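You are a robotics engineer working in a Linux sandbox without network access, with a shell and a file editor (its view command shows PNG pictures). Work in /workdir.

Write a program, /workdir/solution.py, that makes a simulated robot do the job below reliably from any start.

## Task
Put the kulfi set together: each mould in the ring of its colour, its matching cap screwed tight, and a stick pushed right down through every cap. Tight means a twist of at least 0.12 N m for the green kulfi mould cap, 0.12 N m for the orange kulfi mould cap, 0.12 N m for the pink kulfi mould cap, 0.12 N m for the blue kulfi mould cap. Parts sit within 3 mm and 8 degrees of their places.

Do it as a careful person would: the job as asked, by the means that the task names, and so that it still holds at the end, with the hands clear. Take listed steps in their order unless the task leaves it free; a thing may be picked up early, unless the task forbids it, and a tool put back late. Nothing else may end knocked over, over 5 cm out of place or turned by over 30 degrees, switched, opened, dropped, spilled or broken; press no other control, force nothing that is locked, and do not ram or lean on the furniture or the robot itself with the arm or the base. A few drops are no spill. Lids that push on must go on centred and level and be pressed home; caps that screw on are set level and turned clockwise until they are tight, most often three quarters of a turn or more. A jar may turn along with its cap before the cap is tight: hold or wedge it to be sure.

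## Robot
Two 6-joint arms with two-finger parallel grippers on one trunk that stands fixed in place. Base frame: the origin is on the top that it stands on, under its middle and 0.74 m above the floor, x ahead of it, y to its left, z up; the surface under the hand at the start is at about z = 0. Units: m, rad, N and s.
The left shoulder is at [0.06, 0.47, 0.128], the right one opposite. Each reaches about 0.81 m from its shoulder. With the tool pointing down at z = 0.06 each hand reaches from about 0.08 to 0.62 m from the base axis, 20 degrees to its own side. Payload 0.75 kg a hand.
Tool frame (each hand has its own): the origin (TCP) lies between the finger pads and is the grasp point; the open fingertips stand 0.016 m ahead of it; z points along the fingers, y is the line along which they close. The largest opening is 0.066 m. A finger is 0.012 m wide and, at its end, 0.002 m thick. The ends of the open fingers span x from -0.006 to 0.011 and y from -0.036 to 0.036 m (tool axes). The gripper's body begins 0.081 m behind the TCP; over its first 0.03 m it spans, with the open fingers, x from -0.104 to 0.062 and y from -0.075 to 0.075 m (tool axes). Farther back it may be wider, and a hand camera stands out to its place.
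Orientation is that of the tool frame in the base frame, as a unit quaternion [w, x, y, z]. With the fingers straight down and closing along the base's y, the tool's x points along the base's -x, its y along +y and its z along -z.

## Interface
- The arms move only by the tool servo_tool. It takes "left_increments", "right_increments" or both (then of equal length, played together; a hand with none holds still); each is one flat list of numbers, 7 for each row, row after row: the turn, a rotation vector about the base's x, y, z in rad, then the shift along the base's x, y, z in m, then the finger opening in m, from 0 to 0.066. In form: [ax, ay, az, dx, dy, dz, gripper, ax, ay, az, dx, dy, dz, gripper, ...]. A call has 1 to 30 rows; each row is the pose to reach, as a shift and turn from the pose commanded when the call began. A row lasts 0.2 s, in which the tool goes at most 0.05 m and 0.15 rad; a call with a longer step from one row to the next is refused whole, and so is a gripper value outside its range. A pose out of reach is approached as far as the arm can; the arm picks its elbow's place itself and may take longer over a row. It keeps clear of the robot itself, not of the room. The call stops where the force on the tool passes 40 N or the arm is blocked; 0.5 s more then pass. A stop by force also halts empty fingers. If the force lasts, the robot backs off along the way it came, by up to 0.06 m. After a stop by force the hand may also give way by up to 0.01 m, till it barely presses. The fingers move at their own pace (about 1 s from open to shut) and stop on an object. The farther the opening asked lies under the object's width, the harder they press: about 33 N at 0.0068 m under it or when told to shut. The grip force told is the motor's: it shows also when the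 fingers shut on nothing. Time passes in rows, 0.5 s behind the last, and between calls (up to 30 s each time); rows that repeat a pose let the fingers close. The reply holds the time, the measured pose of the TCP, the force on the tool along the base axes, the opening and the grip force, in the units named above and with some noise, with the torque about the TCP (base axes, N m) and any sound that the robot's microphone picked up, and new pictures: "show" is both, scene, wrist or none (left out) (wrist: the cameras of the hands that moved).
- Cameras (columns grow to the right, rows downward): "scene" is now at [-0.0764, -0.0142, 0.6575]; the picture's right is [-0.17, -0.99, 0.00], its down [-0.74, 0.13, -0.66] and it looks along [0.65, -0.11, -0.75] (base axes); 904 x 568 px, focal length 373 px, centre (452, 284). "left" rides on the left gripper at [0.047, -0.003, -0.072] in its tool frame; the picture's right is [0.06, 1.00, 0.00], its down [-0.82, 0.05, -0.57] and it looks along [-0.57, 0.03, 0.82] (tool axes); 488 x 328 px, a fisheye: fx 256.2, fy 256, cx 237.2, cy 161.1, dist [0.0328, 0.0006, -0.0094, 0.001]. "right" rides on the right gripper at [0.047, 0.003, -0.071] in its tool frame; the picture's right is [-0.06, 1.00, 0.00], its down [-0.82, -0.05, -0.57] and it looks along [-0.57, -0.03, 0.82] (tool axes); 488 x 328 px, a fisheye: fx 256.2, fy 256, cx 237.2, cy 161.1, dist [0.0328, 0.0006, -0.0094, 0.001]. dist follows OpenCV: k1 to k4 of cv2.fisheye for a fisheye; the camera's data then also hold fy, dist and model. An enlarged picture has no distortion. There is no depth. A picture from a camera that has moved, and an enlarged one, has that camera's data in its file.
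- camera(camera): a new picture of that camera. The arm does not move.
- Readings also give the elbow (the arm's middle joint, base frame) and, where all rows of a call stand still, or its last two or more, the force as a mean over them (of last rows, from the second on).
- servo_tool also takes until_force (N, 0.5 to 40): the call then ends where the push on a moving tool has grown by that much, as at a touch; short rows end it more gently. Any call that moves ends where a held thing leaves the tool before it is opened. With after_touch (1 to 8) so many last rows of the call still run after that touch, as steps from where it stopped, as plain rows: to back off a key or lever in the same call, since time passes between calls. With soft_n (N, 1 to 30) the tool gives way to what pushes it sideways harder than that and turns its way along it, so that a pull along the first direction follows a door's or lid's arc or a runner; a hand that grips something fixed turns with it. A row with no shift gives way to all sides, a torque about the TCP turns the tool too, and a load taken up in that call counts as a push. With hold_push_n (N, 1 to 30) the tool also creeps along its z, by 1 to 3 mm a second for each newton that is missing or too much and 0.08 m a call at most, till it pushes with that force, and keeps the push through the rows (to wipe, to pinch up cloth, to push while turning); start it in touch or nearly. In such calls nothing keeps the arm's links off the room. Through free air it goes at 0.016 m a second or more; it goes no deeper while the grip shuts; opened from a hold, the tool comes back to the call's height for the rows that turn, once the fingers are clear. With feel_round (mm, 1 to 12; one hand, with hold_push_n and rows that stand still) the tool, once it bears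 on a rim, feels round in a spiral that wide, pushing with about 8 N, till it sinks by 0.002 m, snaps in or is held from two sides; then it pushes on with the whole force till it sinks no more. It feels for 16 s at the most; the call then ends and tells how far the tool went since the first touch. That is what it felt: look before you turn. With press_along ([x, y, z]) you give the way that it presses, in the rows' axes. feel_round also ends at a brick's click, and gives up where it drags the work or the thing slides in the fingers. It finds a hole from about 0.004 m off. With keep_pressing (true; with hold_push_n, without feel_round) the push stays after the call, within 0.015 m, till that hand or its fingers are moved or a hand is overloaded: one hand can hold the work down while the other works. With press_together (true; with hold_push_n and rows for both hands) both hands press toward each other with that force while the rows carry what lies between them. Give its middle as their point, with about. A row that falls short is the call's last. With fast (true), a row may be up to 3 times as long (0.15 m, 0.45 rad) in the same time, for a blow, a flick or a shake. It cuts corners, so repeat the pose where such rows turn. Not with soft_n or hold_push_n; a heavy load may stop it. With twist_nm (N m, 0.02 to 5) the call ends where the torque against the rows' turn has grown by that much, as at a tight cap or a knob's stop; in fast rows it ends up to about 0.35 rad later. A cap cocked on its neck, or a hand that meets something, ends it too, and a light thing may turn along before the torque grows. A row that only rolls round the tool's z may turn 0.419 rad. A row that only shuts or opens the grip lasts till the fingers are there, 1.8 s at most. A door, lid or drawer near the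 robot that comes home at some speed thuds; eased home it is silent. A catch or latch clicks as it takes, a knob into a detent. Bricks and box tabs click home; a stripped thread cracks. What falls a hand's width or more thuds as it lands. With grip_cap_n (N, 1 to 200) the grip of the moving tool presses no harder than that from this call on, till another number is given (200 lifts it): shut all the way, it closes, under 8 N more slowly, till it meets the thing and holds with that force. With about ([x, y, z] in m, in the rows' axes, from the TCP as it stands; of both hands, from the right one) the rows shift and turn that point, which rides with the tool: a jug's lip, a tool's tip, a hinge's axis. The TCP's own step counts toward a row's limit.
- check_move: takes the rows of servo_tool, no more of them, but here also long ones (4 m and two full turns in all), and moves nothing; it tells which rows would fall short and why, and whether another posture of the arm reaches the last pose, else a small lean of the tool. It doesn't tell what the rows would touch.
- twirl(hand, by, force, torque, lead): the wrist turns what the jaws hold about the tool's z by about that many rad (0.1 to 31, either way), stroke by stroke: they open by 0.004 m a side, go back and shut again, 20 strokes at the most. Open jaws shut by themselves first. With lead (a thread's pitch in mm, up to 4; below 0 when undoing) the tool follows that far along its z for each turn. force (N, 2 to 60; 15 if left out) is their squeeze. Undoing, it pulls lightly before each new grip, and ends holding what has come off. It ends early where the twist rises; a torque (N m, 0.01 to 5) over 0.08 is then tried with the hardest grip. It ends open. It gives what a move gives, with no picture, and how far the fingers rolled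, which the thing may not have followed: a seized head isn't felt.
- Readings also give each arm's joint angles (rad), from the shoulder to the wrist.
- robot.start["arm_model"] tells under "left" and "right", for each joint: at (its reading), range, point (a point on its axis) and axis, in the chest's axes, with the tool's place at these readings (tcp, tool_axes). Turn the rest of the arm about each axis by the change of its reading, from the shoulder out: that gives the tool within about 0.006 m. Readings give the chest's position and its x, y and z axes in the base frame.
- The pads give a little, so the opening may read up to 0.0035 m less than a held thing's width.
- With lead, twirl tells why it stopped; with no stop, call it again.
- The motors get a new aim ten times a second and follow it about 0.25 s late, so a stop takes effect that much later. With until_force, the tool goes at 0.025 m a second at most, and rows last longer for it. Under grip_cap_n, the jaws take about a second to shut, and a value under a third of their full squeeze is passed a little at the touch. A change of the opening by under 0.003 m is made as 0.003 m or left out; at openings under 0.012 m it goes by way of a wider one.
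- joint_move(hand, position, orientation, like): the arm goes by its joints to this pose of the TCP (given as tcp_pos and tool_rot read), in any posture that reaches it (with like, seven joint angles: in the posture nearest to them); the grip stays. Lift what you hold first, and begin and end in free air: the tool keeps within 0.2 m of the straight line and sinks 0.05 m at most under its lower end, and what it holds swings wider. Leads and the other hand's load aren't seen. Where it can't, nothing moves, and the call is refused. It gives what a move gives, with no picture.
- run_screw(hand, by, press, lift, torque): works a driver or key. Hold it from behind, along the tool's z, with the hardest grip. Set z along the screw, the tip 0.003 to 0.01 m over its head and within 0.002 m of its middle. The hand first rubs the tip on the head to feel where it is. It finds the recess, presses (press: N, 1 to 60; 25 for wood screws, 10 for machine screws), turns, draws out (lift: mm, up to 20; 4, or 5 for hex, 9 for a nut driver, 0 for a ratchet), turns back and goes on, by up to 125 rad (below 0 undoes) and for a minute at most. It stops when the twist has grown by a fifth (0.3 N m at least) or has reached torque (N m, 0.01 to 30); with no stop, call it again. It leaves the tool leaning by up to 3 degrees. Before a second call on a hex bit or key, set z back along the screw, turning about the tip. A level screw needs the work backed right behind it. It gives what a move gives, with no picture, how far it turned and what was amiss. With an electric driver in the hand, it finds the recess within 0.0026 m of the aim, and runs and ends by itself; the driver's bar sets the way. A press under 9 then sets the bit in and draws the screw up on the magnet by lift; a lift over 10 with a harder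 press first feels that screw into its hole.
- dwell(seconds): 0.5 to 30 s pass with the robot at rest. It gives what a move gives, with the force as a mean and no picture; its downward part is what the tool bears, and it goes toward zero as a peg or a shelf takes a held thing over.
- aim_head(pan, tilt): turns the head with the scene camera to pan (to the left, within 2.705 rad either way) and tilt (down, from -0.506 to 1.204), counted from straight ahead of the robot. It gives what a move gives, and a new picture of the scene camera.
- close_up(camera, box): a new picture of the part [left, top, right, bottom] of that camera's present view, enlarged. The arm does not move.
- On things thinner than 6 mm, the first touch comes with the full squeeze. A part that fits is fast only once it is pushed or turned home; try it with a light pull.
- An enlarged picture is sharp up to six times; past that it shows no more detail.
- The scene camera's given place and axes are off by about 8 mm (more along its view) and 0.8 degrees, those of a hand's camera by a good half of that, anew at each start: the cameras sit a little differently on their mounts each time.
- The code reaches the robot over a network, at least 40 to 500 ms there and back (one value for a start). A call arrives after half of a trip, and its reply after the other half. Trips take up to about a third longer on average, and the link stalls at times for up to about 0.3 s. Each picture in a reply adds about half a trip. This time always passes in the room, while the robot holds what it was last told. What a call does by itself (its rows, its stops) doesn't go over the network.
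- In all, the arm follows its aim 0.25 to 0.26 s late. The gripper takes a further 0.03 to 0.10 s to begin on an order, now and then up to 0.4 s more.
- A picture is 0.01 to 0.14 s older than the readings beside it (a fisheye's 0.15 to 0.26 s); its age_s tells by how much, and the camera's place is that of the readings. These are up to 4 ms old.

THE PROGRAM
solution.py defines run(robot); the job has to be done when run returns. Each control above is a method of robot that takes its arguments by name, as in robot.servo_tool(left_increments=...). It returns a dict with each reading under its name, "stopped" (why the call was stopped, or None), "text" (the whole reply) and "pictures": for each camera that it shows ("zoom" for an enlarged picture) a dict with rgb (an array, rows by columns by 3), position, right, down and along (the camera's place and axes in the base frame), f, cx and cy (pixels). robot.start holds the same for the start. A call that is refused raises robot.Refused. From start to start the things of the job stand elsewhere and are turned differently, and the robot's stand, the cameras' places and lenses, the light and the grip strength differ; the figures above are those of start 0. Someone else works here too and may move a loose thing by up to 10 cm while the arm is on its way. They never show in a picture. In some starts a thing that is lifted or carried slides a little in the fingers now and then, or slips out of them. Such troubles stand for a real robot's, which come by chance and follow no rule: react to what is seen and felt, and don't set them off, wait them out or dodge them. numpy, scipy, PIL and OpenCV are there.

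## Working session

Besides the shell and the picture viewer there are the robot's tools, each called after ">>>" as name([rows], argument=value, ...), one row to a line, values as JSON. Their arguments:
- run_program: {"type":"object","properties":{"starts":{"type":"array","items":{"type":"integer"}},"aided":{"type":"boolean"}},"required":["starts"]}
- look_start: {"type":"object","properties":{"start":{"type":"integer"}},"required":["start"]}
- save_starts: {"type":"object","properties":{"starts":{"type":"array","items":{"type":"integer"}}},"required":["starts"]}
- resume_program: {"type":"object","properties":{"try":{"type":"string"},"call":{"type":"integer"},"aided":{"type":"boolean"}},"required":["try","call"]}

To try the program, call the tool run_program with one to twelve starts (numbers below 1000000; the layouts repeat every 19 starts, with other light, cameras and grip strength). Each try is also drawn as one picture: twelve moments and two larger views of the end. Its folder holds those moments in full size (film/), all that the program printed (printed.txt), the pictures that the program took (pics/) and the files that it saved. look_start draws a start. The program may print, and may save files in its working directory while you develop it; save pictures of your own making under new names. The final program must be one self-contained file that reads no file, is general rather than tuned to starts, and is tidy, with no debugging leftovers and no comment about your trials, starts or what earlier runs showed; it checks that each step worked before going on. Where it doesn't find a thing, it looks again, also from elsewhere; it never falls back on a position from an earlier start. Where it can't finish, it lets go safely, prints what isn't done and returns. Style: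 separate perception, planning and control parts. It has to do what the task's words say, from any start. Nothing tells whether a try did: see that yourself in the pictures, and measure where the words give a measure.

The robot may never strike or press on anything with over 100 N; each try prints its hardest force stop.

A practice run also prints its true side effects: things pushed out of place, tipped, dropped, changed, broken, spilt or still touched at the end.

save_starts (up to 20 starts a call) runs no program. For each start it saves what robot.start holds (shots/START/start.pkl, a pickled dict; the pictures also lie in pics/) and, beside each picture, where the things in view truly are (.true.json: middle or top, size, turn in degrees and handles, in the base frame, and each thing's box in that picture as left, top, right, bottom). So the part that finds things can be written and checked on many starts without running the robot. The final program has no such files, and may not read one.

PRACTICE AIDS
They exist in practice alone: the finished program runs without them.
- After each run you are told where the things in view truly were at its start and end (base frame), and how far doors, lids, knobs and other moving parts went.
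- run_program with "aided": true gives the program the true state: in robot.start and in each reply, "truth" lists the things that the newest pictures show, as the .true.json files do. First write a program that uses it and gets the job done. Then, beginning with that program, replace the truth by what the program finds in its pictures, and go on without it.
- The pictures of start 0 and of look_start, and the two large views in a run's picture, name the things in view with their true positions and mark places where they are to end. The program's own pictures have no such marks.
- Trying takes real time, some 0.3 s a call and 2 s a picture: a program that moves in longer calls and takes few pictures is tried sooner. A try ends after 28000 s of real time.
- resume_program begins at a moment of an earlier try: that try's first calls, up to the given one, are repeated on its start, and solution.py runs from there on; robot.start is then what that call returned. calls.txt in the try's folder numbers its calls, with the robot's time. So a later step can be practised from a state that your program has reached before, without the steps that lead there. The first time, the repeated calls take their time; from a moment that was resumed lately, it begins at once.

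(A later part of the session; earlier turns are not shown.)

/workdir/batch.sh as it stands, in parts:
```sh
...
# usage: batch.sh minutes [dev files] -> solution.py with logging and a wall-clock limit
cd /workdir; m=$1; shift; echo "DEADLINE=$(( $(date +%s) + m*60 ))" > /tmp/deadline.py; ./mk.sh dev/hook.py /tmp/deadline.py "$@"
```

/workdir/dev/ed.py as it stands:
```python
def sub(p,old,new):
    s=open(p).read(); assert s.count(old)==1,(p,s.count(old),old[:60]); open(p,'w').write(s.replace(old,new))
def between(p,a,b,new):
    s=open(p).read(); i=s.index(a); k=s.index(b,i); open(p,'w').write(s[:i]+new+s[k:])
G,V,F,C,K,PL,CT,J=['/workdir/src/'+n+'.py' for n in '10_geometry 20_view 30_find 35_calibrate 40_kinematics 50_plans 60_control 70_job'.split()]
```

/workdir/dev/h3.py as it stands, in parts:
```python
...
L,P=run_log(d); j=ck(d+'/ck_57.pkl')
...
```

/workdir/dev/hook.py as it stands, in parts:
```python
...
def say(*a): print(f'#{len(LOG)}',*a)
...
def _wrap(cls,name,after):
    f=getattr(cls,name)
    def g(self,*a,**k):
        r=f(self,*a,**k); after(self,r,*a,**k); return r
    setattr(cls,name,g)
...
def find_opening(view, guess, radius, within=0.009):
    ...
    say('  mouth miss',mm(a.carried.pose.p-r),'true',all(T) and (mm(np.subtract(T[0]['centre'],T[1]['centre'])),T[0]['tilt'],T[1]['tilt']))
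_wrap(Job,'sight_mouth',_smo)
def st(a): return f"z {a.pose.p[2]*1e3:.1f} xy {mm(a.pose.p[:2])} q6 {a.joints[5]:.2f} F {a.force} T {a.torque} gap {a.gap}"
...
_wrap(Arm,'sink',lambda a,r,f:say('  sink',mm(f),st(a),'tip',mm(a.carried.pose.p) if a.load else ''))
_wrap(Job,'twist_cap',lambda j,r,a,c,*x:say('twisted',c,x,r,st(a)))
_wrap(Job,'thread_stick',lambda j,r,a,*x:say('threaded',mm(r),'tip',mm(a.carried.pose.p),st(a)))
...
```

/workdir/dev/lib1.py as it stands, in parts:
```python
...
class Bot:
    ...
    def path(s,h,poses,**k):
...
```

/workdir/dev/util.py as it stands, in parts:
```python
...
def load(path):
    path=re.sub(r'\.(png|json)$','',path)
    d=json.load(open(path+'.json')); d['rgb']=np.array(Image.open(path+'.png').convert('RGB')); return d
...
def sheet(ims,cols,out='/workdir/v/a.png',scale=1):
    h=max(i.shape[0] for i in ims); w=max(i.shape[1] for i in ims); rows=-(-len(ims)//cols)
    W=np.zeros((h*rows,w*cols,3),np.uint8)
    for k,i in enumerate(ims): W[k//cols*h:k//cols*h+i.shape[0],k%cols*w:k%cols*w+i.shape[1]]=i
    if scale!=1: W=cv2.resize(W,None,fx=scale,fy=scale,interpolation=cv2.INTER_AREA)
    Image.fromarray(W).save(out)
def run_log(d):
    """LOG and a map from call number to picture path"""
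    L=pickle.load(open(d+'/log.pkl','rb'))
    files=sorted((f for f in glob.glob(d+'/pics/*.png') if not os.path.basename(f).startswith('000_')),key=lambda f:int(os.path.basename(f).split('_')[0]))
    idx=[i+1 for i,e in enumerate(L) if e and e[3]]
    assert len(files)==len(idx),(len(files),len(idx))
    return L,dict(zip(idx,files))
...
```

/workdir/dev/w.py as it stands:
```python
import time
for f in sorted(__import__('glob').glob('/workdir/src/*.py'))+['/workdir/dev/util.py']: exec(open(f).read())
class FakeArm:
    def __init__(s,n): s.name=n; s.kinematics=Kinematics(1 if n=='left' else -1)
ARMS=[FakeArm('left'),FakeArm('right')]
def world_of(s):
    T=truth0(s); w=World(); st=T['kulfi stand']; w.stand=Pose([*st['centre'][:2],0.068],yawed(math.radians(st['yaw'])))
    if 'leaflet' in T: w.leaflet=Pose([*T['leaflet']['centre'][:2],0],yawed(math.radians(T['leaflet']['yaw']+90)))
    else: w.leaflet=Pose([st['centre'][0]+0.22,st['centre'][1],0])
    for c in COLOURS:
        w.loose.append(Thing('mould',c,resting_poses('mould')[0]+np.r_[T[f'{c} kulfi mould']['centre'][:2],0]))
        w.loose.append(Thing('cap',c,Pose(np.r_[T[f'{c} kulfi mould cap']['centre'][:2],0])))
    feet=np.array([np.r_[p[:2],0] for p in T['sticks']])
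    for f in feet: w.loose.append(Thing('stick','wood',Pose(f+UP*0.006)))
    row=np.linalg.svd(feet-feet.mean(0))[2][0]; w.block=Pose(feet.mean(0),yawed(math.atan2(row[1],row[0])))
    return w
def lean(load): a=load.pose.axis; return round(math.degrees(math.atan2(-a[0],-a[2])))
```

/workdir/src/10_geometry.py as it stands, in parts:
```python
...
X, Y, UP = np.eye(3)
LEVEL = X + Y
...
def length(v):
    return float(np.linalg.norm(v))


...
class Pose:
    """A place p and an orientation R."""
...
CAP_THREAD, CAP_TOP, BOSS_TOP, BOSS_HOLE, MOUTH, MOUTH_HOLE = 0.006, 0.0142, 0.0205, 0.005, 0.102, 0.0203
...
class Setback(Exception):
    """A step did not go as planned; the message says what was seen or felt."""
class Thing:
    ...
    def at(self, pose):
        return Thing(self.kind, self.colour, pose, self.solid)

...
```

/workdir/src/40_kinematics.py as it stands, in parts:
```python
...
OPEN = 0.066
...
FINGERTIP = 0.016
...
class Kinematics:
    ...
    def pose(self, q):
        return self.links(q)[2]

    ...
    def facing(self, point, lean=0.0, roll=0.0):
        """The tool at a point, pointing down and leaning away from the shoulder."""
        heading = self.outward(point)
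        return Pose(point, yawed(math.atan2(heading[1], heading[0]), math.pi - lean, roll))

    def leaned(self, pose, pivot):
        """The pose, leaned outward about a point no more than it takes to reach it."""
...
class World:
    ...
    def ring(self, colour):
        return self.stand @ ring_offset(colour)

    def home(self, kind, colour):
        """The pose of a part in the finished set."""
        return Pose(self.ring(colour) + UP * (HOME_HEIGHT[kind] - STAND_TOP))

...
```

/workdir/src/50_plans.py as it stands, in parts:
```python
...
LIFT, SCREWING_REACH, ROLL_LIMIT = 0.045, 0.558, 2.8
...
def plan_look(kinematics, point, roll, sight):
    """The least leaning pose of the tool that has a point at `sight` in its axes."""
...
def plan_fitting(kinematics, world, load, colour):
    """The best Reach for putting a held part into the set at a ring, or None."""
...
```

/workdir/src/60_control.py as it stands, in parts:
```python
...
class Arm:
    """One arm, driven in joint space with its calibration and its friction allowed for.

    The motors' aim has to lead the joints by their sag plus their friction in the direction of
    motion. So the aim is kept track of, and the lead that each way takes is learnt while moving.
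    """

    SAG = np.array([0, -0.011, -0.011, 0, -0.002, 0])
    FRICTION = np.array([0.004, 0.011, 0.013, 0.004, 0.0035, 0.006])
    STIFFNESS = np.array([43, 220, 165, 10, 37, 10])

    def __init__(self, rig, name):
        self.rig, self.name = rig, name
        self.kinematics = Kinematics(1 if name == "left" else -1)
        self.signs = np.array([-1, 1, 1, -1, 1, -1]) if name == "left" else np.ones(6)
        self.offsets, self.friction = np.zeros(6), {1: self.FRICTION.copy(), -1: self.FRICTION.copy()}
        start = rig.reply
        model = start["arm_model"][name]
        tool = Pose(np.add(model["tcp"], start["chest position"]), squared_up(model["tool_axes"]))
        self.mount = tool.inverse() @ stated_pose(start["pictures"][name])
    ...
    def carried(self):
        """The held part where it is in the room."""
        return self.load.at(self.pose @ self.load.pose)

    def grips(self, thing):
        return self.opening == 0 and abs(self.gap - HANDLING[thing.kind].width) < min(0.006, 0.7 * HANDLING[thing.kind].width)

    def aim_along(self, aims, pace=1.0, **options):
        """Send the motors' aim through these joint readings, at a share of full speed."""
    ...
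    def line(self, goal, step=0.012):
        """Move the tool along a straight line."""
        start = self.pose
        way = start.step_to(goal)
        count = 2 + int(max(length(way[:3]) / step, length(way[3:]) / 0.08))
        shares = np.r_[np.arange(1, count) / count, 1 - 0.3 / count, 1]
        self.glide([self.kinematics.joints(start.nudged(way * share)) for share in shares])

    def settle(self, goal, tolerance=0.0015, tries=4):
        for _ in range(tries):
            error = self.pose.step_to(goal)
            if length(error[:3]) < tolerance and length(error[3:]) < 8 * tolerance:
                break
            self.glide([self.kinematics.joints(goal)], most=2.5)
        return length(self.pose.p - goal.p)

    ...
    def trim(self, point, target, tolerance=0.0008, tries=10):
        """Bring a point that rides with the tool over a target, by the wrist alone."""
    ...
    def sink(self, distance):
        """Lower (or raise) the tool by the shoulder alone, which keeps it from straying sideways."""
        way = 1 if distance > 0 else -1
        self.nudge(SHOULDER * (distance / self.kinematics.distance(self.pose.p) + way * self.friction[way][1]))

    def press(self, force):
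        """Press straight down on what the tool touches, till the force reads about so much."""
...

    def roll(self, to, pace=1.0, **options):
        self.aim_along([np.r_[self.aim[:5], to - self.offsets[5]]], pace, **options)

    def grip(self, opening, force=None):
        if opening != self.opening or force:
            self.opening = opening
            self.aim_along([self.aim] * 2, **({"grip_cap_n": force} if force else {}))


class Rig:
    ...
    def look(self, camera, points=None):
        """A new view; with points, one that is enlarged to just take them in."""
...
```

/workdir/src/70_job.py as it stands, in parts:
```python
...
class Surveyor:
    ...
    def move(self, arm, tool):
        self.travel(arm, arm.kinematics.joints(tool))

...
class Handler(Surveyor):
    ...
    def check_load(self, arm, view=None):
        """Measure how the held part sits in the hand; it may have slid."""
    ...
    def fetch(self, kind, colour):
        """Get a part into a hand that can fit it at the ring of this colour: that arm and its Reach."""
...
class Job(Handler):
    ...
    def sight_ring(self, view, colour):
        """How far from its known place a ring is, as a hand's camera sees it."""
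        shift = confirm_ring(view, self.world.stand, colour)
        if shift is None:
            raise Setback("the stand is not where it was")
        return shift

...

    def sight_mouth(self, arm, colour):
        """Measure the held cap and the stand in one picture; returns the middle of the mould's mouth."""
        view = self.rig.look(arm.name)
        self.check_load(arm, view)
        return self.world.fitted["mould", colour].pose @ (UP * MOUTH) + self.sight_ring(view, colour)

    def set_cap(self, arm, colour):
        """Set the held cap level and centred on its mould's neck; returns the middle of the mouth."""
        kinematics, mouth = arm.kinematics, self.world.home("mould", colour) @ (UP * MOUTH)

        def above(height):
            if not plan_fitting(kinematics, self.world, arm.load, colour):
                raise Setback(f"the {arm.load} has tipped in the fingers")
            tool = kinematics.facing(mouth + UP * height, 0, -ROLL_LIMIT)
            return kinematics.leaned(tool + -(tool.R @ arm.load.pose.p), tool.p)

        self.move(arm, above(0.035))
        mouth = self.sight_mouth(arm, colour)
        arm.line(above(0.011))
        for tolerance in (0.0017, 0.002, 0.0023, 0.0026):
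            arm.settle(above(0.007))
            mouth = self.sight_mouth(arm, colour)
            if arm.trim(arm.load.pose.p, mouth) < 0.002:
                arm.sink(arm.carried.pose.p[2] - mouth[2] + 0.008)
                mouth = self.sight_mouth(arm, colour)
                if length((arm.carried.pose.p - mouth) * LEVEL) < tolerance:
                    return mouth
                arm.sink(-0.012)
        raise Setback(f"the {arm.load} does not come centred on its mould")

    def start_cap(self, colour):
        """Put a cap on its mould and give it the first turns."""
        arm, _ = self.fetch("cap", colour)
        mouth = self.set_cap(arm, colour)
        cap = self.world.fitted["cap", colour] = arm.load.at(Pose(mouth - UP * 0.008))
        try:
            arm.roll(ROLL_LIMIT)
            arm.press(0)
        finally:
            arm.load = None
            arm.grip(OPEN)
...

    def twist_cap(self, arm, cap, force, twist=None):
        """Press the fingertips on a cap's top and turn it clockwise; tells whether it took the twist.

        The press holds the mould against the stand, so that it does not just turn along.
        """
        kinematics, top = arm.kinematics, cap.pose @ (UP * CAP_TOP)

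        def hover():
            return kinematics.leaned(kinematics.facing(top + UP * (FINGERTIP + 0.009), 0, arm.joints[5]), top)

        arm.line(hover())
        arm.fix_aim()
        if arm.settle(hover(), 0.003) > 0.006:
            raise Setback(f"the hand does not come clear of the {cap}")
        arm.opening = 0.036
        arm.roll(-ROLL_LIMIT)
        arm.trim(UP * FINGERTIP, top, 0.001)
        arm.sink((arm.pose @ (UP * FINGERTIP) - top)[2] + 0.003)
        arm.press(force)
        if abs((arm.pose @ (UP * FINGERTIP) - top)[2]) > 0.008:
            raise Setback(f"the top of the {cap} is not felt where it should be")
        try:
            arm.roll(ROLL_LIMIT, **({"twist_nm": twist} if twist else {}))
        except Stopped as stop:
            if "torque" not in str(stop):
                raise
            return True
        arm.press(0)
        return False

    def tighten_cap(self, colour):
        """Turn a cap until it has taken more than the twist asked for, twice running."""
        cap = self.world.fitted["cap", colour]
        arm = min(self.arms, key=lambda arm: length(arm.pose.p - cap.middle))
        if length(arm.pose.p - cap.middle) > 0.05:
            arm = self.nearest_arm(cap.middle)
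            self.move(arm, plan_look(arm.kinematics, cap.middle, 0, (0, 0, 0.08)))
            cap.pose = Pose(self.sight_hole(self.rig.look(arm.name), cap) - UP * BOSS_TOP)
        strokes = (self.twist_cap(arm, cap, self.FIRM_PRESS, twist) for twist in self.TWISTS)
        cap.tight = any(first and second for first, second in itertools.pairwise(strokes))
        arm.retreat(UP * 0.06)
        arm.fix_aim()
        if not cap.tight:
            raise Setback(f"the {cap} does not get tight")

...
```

```bash
cd /workdir; cp -r src src_bak_ctx7; python - <<'E'
exec(open('dev/ed.py').read())
between(J,'    def sight_mouth','    def twist_cap','''    def sight_mouth(self, arm, colour):
        """Measure the held cap and its mould in one picture; returns the mouth as it lies to its ring."""
        mouth = self.world.home("mould", colour) @ (UP * MOUTH)
        self.move(arm, plan_look(arm.kinematics, mouth, -ROLL_LIMIT, (0.025, 0, 0.12)))
        view = self.rig.look(arm.name)
        self.check_load(arm, view)
        if not plan_fitting(arm.kinematics, self.world, arm.load, colour):
            raise Setback(f"the {arm.load} has tipped in the fingers")
        shift = self.sight_ring(view, colour)
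        seen = find_opening(view, mouth + shift, MOUTH_HOLE)
        if seen is None:
            raise Setback(f"the mouth of the {colour} mould is not in its place")
        return seen - shift

    def centre_cap(self, arm, colour):
        """Bring the held cap level and centred just over its mould; returns the middle of the mouth."""
        kinematics, mouth = arm.kinematics, self.sight_mouth(arm, colour)

        def above(height):
            tool = kinematics.facing(mouth + UP * height, 0, -ROLL_LIMIT)
            return kinematics.leaned(tool + -(tool.R @ arm.load.pose.p), tool.p)

        arm.line(above(0.013))
        arm.settle(above(0.008))
        mouth = mouth + self.sight_ring(self.rig.look(arm.name), colour)
        if length((arm.carried.pose.p - mouth) * LEVEL) > 0.003:
            arm.settle(above(0.007))
        if arm.trim(arm.load.pose.p, mouth) > 0.002 or not arm.grips(arm.load):
            raise Setback(f"the {arm.load} does not come over its mould")
        return mouth

    def start_cap(self, colour):
        """Set a cap on its mould and give it the first turns; its thread takes hold at the touch."""
        arm, _ = self.fetch("cap", colour)
        mouth = self.centre_cap(arm, colour)
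        cap = self.world.fitted["cap", colour] = arm.load.at(Pose(mouth - UP * 0.008))
        try:
            arm.sink(arm.carried.pose.p[2] - cap.pose.p[2])
            arm.roll(ROLL_LIMIT)
            arm.press(0)
        finally:
            arm.load = None
            arm.grip(OPEN)
        self.twist_cap(arm, cap, self.LIGHT_PRESS, ROLL_LIMIT)
        cap.pose = cap.pose + -UP * 0.0015

''')
sub(J,'def twist_cap(self, arm, cap, force, twist=None):','def twist_cap(self, arm, cap, force, sweep, **stop):')
sub(J,'''        arm.roll(-ROLL_LIMIT)
        arm.trim(UP * FINGERTIP''','''        arm.roll(-sweep)
        arm.trim(UP * FINGERTIP''')
sub(J,'''            arm.roll(ROLL_LIMIT, **({"twist_nm": twist} if twist else {}))
        except Stopped as stop:
            if "torque" not in str(stop):''','''            arm.roll(sweep, **stop)
        except Stopped as reason:
            if "torque" not in str(reason):''')
sub(J,'self.twist_cap(arm, cap, self.FIRM_PRESS, twist) for','self.twist_cap(arm, cap, self.FIRM_PRESS, Arm.ONE_CALL_SWEEP, twist_nm=twist) for')
sub(CT,'''    def roll(self, to, pace=1.0, **options):
        self.aim_along([np.r_[self.aim[:5], to - self.offsets[5]]], pace, **options)''','''    def roll(self, to, **options):
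        self.aim_along([np.r_[self.aim[:5], to - self.offsets[5]]], 1.1, **options)''')
sub(CT,'''    STIFFNESS = np.array([43, 220, 165, 10, 37, 10])
''','''    STIFFNESS = np.array([43, 220, 165, 10, 37, 10])
    ONE_CALL_SWEEP = 2.18  # a stop on torque counts from its call's start, so a stroke must not be split
''')
s=open('dev/hook.py').read()
s=s.replace("_wrap(Job,'sight_mouth',_smo)","_wrap(Job,'centre_cap',_smo)").replace("lambda j,r,a,c,*x:say('twisted'","lambda j,r,a,c,*x,**k:say('twisted'")
open('dev/hook.py','w').write(s)
E
grep -n "\.roll(" src/*.py; for s in 65 23; do echo == $s; grep -nE "Setback|stopped|DO |LET GO|parts|ABORT" runs/027_start$s/printed.txt | cut -c1-220 | head -70; done
```

```text
src/20_view.py:88:                tangent = unit(np.roll(line, -3, 0) - np.roll(line, 3, 0))
src/70_job.py:402:            arm.roll(ROLL_LIMIT)
src/70_job.py:425:        arm.roll(-sweep)
src/70_job.py:432:            arm.roll(sweep, **stop)
== 65
1:#11 parts ['wsL327,9', 'gmv345,-363', 'gc^184,111', 'omv387,154', 'oc^308,-467', 'pmv437,241', 'pc^221,-184', 'bmv403,-457', 'bc^155,271', 'wsL317,-39', 'wsL297,-78', 'wsL277,-116'] done 0 fitted 0 leaflet [ 684. -112.
9:#63 parts ['wsL311,16', 'gmv331,-344', 'gc^174,116', 'omv372,159', 'oc^295,-443', 'pmv421,244', 'pc^211,-172', 'bmv387,-433', 'bc^145,275', 'wsL300,-31', 'wsL281,-69', 'wsL294,-8'] done 0 fitted 0 leaflet [668. -96.   
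18:#85 parts ['wsL311,16', 'gmv331,-344', 'gc^174,116', 'omv372,159', 'oc^295,-443', 'pmv421,244', 'pc^211,-172', 'bmv387,-433', 'bc^146,275', 'wsL299,-31', 'wsL281,-69', 'wsL261,-107'] done 0 fitted 0 leaflet [660. -96.
19:#85 ==== DO fit_mould green t 150.8 real 583
47:#133 parts ['wsL311,17', 'gc^174,116', 'omv372,159', 'oc^295,-443', 'pmv421,244', 'pc^211,-172', 'bmv387,-433', 'bc^146,275', 'wsL300,-31', 'wsL280,-69', 'wsL262,-107'] done 1 fitted 1 leaflet [660. -96.   0.] [0.657,
48:#133 ==== DO fit_mould orange t 233.1 real 953
77:#186 parts ['gc^174,116', 'oc^295,-443', 'pmv421,244', 'pc^211,-172', 'bmv387,-433', 'bc^146,275', 'wsL301,-32', 'wsL282,-70', 'wsL277,-47', 'wsL295,-9'] done 2 fitted 2 leaflet [660. -96.   0.] [0.657, -0.099, 0.133]
78:#186 ==== DO fit_mould pink t 326.4 real 1350
108:#235 parts ['gc^174,116', 'oc^295,-444', 'pc^211,-172', 'bmv387,-433', 'bc^146,275', 'wsL301,-31', 'wsL282,-71', 'wsL263,-107', 'wsL277,-48'] done 3 fitted 3 leaflet [660. -96.   0.] [0.657, -0.099, 0.133] block [ -9
109:#235 ==== DO fit_mould blue t 410.8 real 1711
150:#306 parts ['gc^174,116', 'oc^295,-444', 'pc^211,-172', 'bc^146,275', 'wsL301,-32', 'wsL282,-71', 'wsL263,-108', 'wsL296,-9'] done 4 fitted 4 leaflet [660. -96.   0.] [0.657, -0.099, 0.133] block [ -92.  -283.2    0.
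151:#306 ==== DO fit_cap green t 539.9 real 2331
153:Setback: there is no way to get the green cap to its ring
165:#314 parts ['gc^174,116', 'oc^295,-444', 'pc^211,-172', 'bc^146,275', 'wsL300,-32', 'wsL283,-70', 'wsL263,-108', 'wsL295,-9'] done 4 fitted 4 leaflet [660. -96.   0.] [0.657, -0.099, 0.133] block [ -91.7 -259.7    0.
166:#314 ==== DO fit_cap green t 583.7 real 2560
168:Setback: there is no way to get the green cap to its ring
180:#322 parts ['gc^174,116', 'oc^295,-444', 'pc^211,-172', 'bc^146,275', 'wsL301,-32', 'wsL283,-71', 'wsL262,-107', 'wsL276,-47'] done 4 fitted 4 leaflet [660. -96.   0.] [0.657, -0.099, 0.133] block [ -84.4 -272.1    0
181:#322 ==== DO fit_cap orange t 626.7 real 2780
203:Setback: the orange cap has tipped in the fingers
216:#363 parts ['gc^174,116', 'omL489,-646', 'pc^211,-172', 'bc^145,275', 'wsL301,-33', 'wsL282,-71', 'wsL296,-9'] done 3 fitted 3 leaflet [660. -96.   0.] [0.657, -0.099, 0.133] block [ -92.1 -276.6    0. ]
217:#363 ==== DO fit_mould orange t 685.4 real 3064
218:#363 LET GO orange cap
230:#377 parts ['wsL102,6', 'gc^174,117', 'omL144,51', 'pc^211,-172', 'bc^146,275'] done 3 fitted 3 leaflet [660. -96.   0.] [0.657, -0.099, 0.133] block [ -91.3 -263.7    0. ]
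237:#389 LET GO orange mould
249:#403 parts ['wsL142,71', 'wsL124,40', 'wsL104,2', 'gc^175,117', 'pc^211,-172', 'bc^146,275', 'wsL155,111'] done 3 fitted 3 leaflet [660. -96.   0.] [0.657, -0.099, 0.133] block [ -90.8 -264.2    0. ]
250:#445 parts ['wsL158,105', 'wsL142,71', 'wsL124,40', 'wsL103,2', 'gc^175,118', 'pc^212,-172', 'bc^146,275', 'omL271,-22'] done 3 fitted 3 leaflet [660. -96.   0.] [0.657, -0.099, 0.133] block [ -90.8 -269.1    0. ]
262:   # 471 servo_tool ['stopped in row 1 (right hand): the force on the tool passed its limit at 40 N (the readings are from after the stop) (hand on the other arm); the commanded pose is now the measured one']
264:Setback: stopped in row 1 (right hand): the force on the tool passed its limit at 40 N (the readings are from after the stop) (hand on the other arm); the commanded pose is now the measured one
277:#485 parts ['wsL158,105', 'wsL142,71', 'wsL125,41', 'wsL104,3', 'gc^175,118', 'oc^271,-63', 'pc^211,-172', 'bc^146,275'] done 3 fitted 3 leaflet [660. -96.   0.] [0.657, -0.099, 0.133] block [ -90.9 -271.6    0. ]
278:#485 ==== DO fit_mould orange t 872.3 real 3784
315:#542 parts ['wsL162,116', 'wsL146,82', 'wsL128,51', 'wsL106,14', 'gc^175,118', 'oc^271,-63', 'pc^212,-172', 'bc^146,275'] done 4 fitted 4 leaflet [660. -96.   0.] [0.657, -0.099, 0.133] block [ -91.3 -266.9    0. ]
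316:#542 ==== DO fit_cap orange t 958.9 real 4161
338:Setback: the orange cap has tipped in the fingers
352:#583 parts ['wsL147,82', 'wsL128,51', 'wsL106,14', 'gc^175,118', 'pc^211,-172', 'bc^146,275', 'wsL167,112'] done 4 fitted 4 leaflet [660. -96.   0.] [0.657, -0.099, 0.133] block [ -91.  -265.7    0. ]
353:#583 ==== DO fit_cap orange t 1016.6 real 4414
370:Setback: the orange cap has tipped in the fingers
384:#609 parts ['wsL146,82', 'wsL128,51', 'wsL107,15', 'gc^175,118', 'pc^211,-172', 'bc^146,275', 'wsL167,112'] done 4 fitted 4 leaflet [660. -96.   0.] [0.657, -0.099, 0.133] block [ -90.7 -267.9    0. ]
385:#609 ==== DO fit_cap orange t 1055.9 real 4582
407:   # 653 servo_tool ['stopped in row 3 (right hand): the torque grew by the amount asked; the commanded pose is now the measured one']
416:   # 674 servo_tool ['stopped in row 13 (right hand): the torque grew by the amount asked; the commanded pose is now the measured one']
421:   # 684 servo_tool ['stopped in row 15 (right hand): the torque grew by the amount asked; the commanded pose is now the measured one']
433:#695 parts ['wsL162,115', 'wsL146,81', 'wsL106,14', 'gc^175,118', 'pc^211,-172', 'bc^145,275', 'wsL132,48'] done 4 fitted 4 leaflet [660. -96.   0.] [0.657, -0.099, 0.133] block [ -91.  -267.9    0. ]
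434:#695 ==== DO fit_cap pink t 1213.6 real 5410
437:   # 704 servo_tool ['stopped in row 5 (right hand): the force on the tool passed its limit at 48 N (the readings are from after the stop); the commanded pose is now the measured one']
439:Setback: stopped in row 5 (right hand): the force on the tool passed its limit at 48 N (the readings are from after the stop); the commanded pose is now the measured one
451:#716 parts ['wsL147,82', 'wsL128,51', 'wsL107,15', 'gc^175,118', 'pc^213,-167', 'bc^146,275', 'wsL167,112'] done 4 fitted 4 leaflet [660. -96.   0.] [0.657, -0.099, 0.133] block [ -91.  -268.7    0. ]
452:#716 ==== DO fit_cap pink t 1249.9 real 5541
455:   # 724 servo_tool ['stopped in row 5 (right hand): the force on the tool passed its limit at 53 N (the readings are from after the stop); the commanded pose is now the measured one']
457:Setback: stopped in row 5 (right hand): the force on the tool passed its limit at 53 N (the readings are from after the stop); the commanded pose is now the measured one
469:#736 parts ['wsL163,116', 'wsL146,82', 'wsL128,51', 'wsL108,15', 'gc^175,118', 'pc^215,-164', 'bc^146,275'] done 4 fitted 4 leaflet [660. -96.   0.] [0.657, -0.099, 0.133] block [ -91.  -321.3    0. ]
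470:#736 ==== DO fit_cap blue t 1280.7 real 5673
484:Setback: the fingers missed the blue cap
496:#787 parts ['wsL146,82', 'wsL128,51', 'wsL107,14', 'gc^175,118', 'oc^297,0', 'pc^215,-164', 'wsL167,112'] done 4 fitted 4 leaflet [660. -96.   0.] [0.657, -0.099, 0.133] block [ -84.7 -284.7    0. ]
497:#787 ==== DO fit_cap blue t 1367.4 real 6056
498:#817 parts ['wsL162,115', 'wsL147,81', 'wsL128,52', 'wsL107,14', 'gc^175,118', 'oc^297,0', 'pc^215,-164', 'bc^281,2'] done 4 fitted 4 leaflet [660. -96.   0.] [0.657, -0.099, 0.133] block [ -91.9 -270.     0. ]
507:Setback: the blue cap is not in the hand as it was
521:#848 parts ['wsL146,82', 'wsL127,51', 'wsL106,14', 'gc^175,118', 'pc^215,-164'] done 4 fitted 4 leaflet [660. -96.   0.] [0.657, -0.099, 0.133] block [ -91.4 -267.7    0. ]
522:#848 ==== DO fit_cap blue t 1461.1 real 6456
526:Setback: the blue cap is not in the hand as it was
540:#866 parts ['wsL146,81', 'wsL127,51', 'wsL105,14', 'gc^175,118', 'pc^215,-164', 'wsL167,112'] done 4 fitted 4 leaflet [660. -96.   0.] [0.657, -0.099, 0.133] block [ -91.8 -264.7    0. ]
541:#866 ==== DO fit_cap blue t 1498.3 real 6676
545:Setback: the blue cap is not in the hand as it was
549:ABORTED
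== 23
1:#11 parts ['gmv478,-304', 'gc^146,164', 'omv365,193', 'oc^331,-474', 'pmv435,335', 'pc^232,-366', 'bmv401,-330', 'bc^260,349'] done 0 fitted 0 leaflet [652.  32.   0.] [0.648, 0.018, 0.133] block [ -82.9 -278.5    0. ]
9:#59 parts ['ws^197,-15', 'ws^188,19', 'ws^206,-50', 'ws^216,-84', 'gmv486,-318', 'gc^154,154', 'omv374,182', 'oc^338,-490', 'pmv443,323', 'pc^238,-381', 'bmv408,-344', 'bc^269,338'] done 0 fitted 0 leaflet [652.  16.  
10:#59 ==== DO fit_mould green t 110.4 real 418
38:#110 parts ['gc^154,154', 'omv374,182', 'oc^338,-490', 'pmv443,323', 'pc^238,-381', 'bmv408,-344', 'bc^269,338'] done 1 fitted 1 leaflet [652.  16.   0.] [0.648, 0.018, 0.133] block [ -81.7 -282.3    0. ]
39:#110 ==== DO fit_mould orange t 213.5 real 841
68:#158 parts ['ws^198,-15', 'ws^188,19', 'ws^216,-85', 'ws^206,-50', 'gc^154,154', 'oc^338,-490', 'pmv443,323', 'pc^238,-381', 'bmv408,-344', 'bc^269,338'] done 2 fitted 2 leaflet [660.  16.   0.] [0.648, 0.018, 0.133] 
69:#158 ==== DO fit_mould pink t 301.3 real 1248
99:#204 parts ['ws^187,19', 'ws^198,-15', 'ws^216,-85', 'ws^207,-50', 'gc^154,154', 'oc^338,-490', 'pc^238,-381', 'bmv408,-344', 'bc^269,338'] done 3 fitted 3 leaflet [660.  16.   0.] [0.648, 0.018, 0.133] block [199.6 -
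100:#204 ==== DO fit_mould blue t 384.6 real 1606
141:#284 parts ['gc^154,154', 'oc^338,-490', 'pc^238,-381', 'bc^269,338', 'wsL265,-105'] done 4 fitted 4 leaflet [660.  16.   0.] [0.648, 0.018, 0.133] block [ -82.4 -284.7    0. ]
142:#284 ==== DO fit_cap green t 539.7 real 2336
153:Setback: the green cap has tipped in the fingers
167:#311 parts ['ws^217,-85', 'ws^187,19', 'ws^205,-50', 'ws^198,-15', 'oc^338,-490', 'pc^238,-381', 'bc^269,338'] done 4 fitted 4 leaflet [660.  16.   0.] [0.648, 0.018, 0.133] block [199.8 -31.1   0. ]
168:#311 ==== DO fit_cap green t 586.3 real 2565
174:Setback: the green cap has tipped in the fingers
188:#324 parts ['ws^198,-15', 'ws^188,19', 'ws^217,-85', 'ws^207,-50', 'oc^338,-490', 'pc^238,-381', 'bc^269,338'] done 4 fitted 4 leaflet [660.  16.   0.] [0.648, 0.018, 0.133] block [199.8 -31.    0. ]
189:#324 ==== DO fit_cap green t 610.6 real 2700
206:Setback: the green cap has tipped in the fingers
219:#354 parts ['oc^338,-490', 'pc^238,-381', 'bc^269,338', 'wsL265,-105'] done 3 fitted 3 leaflet [660.  16.   0.] [0.648, 0.018, 0.133] block [ -83.1 -278.7    0. ]
220:#354 ==== DO fit_mould green t 659.0 real 2959
221:#354 LET GO green cap
222:   # 357 servo_tool ['stopped in row 6 (left hand): the held thing left the tool; the commanded pose is now the measured one']
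224:Setback: stopped in row 6 (left hand): the held thing left the tool; the commanded pose is now the measured one
236:#370 parts ['ws^185,-102', 'ws^165,-80', 'ws^143,-49', 'ws^119,-33', 'gmL63,109', 'oc^338,-490', 'pc^238,-381', 'bc^269,338'] done 3 fitted 3 leaflet [660.  16.   0.] [0.648, 0.018, 0.133] block [156.5 -64.2   0. ]
237:#370 ==== DO fit_cap orange t 691.7 real 3084
259:Setback: the orange cap has tipped in the fingers
271:#410 parts ['ws^120,-33', 'ws^165,-80', 'ws^185,-102', 'ws^145,-49', 'gmL63,109', 'pc^238,-381', 'bc^269,338'] done 2 fitted 2 leaflet [660.  16.   0.] [0.648, 0.018, 0.133] block [156.5 -63.9   0. ]
272:#410 ==== DO fit_mould orange t 758.3 real 3369
273:#410 LET GO orange cap
277:Setback: the right arm fell short
287:#426 parts ['ws^165,-80', 'ws^185,-102', 'ws^121,-34', 'ws^144,-49', 'gmL63,109', 'omL222,-19', 'pc^238,-381', 'bc^269,338'] done 2 fitted 2 leaflet [652.  16.   0.] [0.648, 0.018, 0.133] block [157.  -64.7   0. ]
288:#426 ==== DO fit_cap pink t 793.0 real 3516
291:Setback: the pink cap is not where it was
301:#442 parts ['gmL63,109', 'omL222,-18', 'pc^182,-345', 'bc^269,338'] done 2 fitted 2 leaflet [652.  16.   0.] [0.648, 0.018, 0.133] block [ -80. -289.    0.]
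302:#442 ==== DO fit_cap pink t 823.4 real 3599
324:Setback: the pink cap has tipped in the fingers
335:#480 parts ['ws^165,-80', 'ws^186,-102', 'ws^122,-34', 'ws^143,-49', 'gmL63,109', 'omL222,-18', 'bc^269,338'] done 1 fitted 1 leaflet [660.  16.   0.] [0.648, 0.018, 0.133] block [157. -65.   0.]
336:#480 ==== DO fit_mould pink t 886.7 real 3868
337:#480 LET GO pink cap
347:#494 parts ['ws^102,-17', 'ws^94,-87', 'ws^103,-47', 'ws^111,20', 'gmL63,109', 'omL222,-19', 'pmL85,-171', 'bc^269,338'] done 1 fitted 1 leaflet [652.  16.   0.] [0.648, 0.018, 0.133] block [102.3 -31.7   0. ]
350:Setback: the pink mould is not where it was
359:#510 parts ['ws^95,-16', 'ws^111,20', 'ws^94,-86', 'ws^104,-47', 'gmL63,109', 'omL222,-18', 'pmL85,-171', 'bc^269,338'] done 1 fitted 1 leaflet [652.  16.   0.] [0.648, 0.018, 0.133] block [101.4 -31.8   0. ]
360:#510 ==== DO fit_cap blue t 950.2 real 4111
401:   # 593 servo_tool ['stopped in row 3 (right hand): the torque grew by the amount asked; the commanded pose is now the measured one']
406:   # 602 servo_tool ['stopped in row 3 (right hand): the torque grew by the amount asked; the commanded pose is now the measured one']
416:#613 parts ['ws^105,-48', 'ws^100,-17', 'ws^94,-86', 'ws^110,20', 'gmL63,109', 'omL222,-19', 'pmL85,-171'] done 2 fitted 2 leaflet [652.  16.   0.] [0.648, 0.018, 0.133] block [101.3 -31.6   0. ]
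417:#613 ==== DO fit_stick blue t 1156.0 real 4866
441:#654 parts ['ws^94,-17', 'ws^104,-48', 'ws^107,19', 'gmL63,109', 'omL222,-18', 'pmL85,-171'] done 3 fitted 3 leaflet [660.  16.   0.] [0.648, 0.018, 0.133] block [101.1 -32.    0. ]
442:#654 ==== DO fit_mould green t 1221.9 real 5109
488:Setback: the mould does not get to the green ring
496:#756 parts ['ws^94,-17', 'ws^109,19', 'ws^105,-48', 'gmL206,98', 'omL222,-19', 'pmL85,-171'] done 3 fitted 3 leaflet [660.  16.   0.] [0.648, 0.018, 0.133] block [101.2 -32.9   0. ]
497:#756 ==== DO fit_mould green t 1396.2 real 5801
520:Setback: the fingers missed the green mould
530:#830 parts ['ws^94,-17', 'ws^111,19', 'ws^105,-48', 'omL222,-19', 'pmL85,-171'] done 3 fitted 3 leaflet [652.  16.   0.] [0.648, 0.018, 0.133] block [101.1 -33.1   0. ]
531:#830 ==== DO fit_mould green t 1513.1 real 6308
538:Setback: the fingers missed the green mould
548:#862 parts ['ws^109,19', 'ws^100,-18', 'ws^105,-48', 'omL222,-19', 'pmL85,-171'] done 3 fitted 3 leaflet [652.  16.   0.] [0.648, 0.018, 0.133] block [101.2 -33.2   0. ]
549:#862 ==== DO fit_mould green t 1570.3 real 6596
556:Setback: the fingers missed the green mould
560:ABORTED
```

```bash
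cd /workdir; cat > /tmp/a.py <<'E'
exec(open('/workdir/dev/w.py').read())
ims=[]
for s in (65,23):
    d=f'/workdir/runs/027_start{s}'; L,P=run_log(d)
    ks=[k for k in P if 'scene' in P[k]][:9]
    print(s,[(k,os.path.basename(P[k]),L[k-1][0],L[k-1][1]) for k in ks])
    for k in [k for k in ks if L[k-1][0]=='camera'][:4:1][1:4]:
        p=load(P[k]); ims.append(p['rgb'])
sheet(ims,3,scale=0.7)
E
python /tmp/a.py; for d in runs/02[67]_start*; do echo $d $(grep -o "block \[.*\]" $d/printed.txt | awk '{gsub(/[\[\]]/," "); if ($2<50) b++; else g++} END{print "good",g+0,"false",b+0}') $(grep -c "block None" $d/printed.txt); done
```

```text
65 [(7, '008_scene.png', 'aim_head', {'pan': -0.08, 'tilt': 0.97}), (8, '009_scene.png', 'camera', {'camera': 'scene'}), (9, '010_scene.png', 'camera', {'camera': 'scene'}), (10, '011_scene.png', 'aim_head', {'pan': 0.5, 'tilt': 0.97}), (11, '012_scene.png', 'camera', {'camera': 'scene'}), (12, '013_scene.png', 'aim_head', {'pan': -0.08, 'tilt': 0.97}), (59, '072_scene.png', 'camera', {'camera': 'scene'}), (60, '073_scene.png', 'aim_head', {'pan': 0.5, 'tilt': 0.97}), (61, '074_scene.png', 'camera', {'camera': 'scene'})]
23 [(5, '006_scene.png', 'aim_head', {'pan': -0.08, 'tilt': 0.97}), (6, '007_scene.png', 'camera', {'camera': 'scene'}), (7, '008_scene.png', 'camera', {'camera': 'scene'}), (8, '009_scene.png', 'aim_head', {'pan': 0.5, 'tilt': 0.97}), (9, '010_scene.png', 'camera', {'camera': 'scene'}), (10, '011_scene.png', 'aim_head', {'pan': -0.65, 'tilt': 0.97}), (11, '012_scene.png', 'camera', {'camera': 'scene'}), (12, '013_scene.png', 'aim_head', {'pan': -0.08, 'tilt': 0.97}), (59, '072_scene.png', 'camera', {'camera': 'scene'})]
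runs/026_start20 good 14 false 0 0
runs/026_start22 good 14 false 0 0
runs/026_start25 good 24 false 0 0
runs/026_start27 good 31 false 1 0
runs/026_start31 good 16 false 0 0
runs/026_start33 good 17 false 0 0
runs/026_start34 good 16 false 0 0
runs/026_start37 good 19 false 0 0
runs/026_start38 good 14 false 0 0
runs/026_start47 good 23 false 0 0
runs/026_start55 good 12 false 3 0
runs/026_start59 good 15 false 0 0
runs/027_start19 good 21 false 0 0
runs/027_start21 good 21 false 0 0
runs/027_start23 good 16 false 5 0
runs/027_start29 good 22 false 0 0
runs/027_start30 good 21 false 0 0
runs/027_start32 good 25 false 0 0
runs/027_start35 good 17 false 0 0
runs/027_start36 good 21 false 1 0
runs/027_start56 good 16 false 0 0
runs/027_start63 good 20 false 0 0
runs/027_start65 good 0 false 24 0
runs/027_start66 good 18 false 0 0
```

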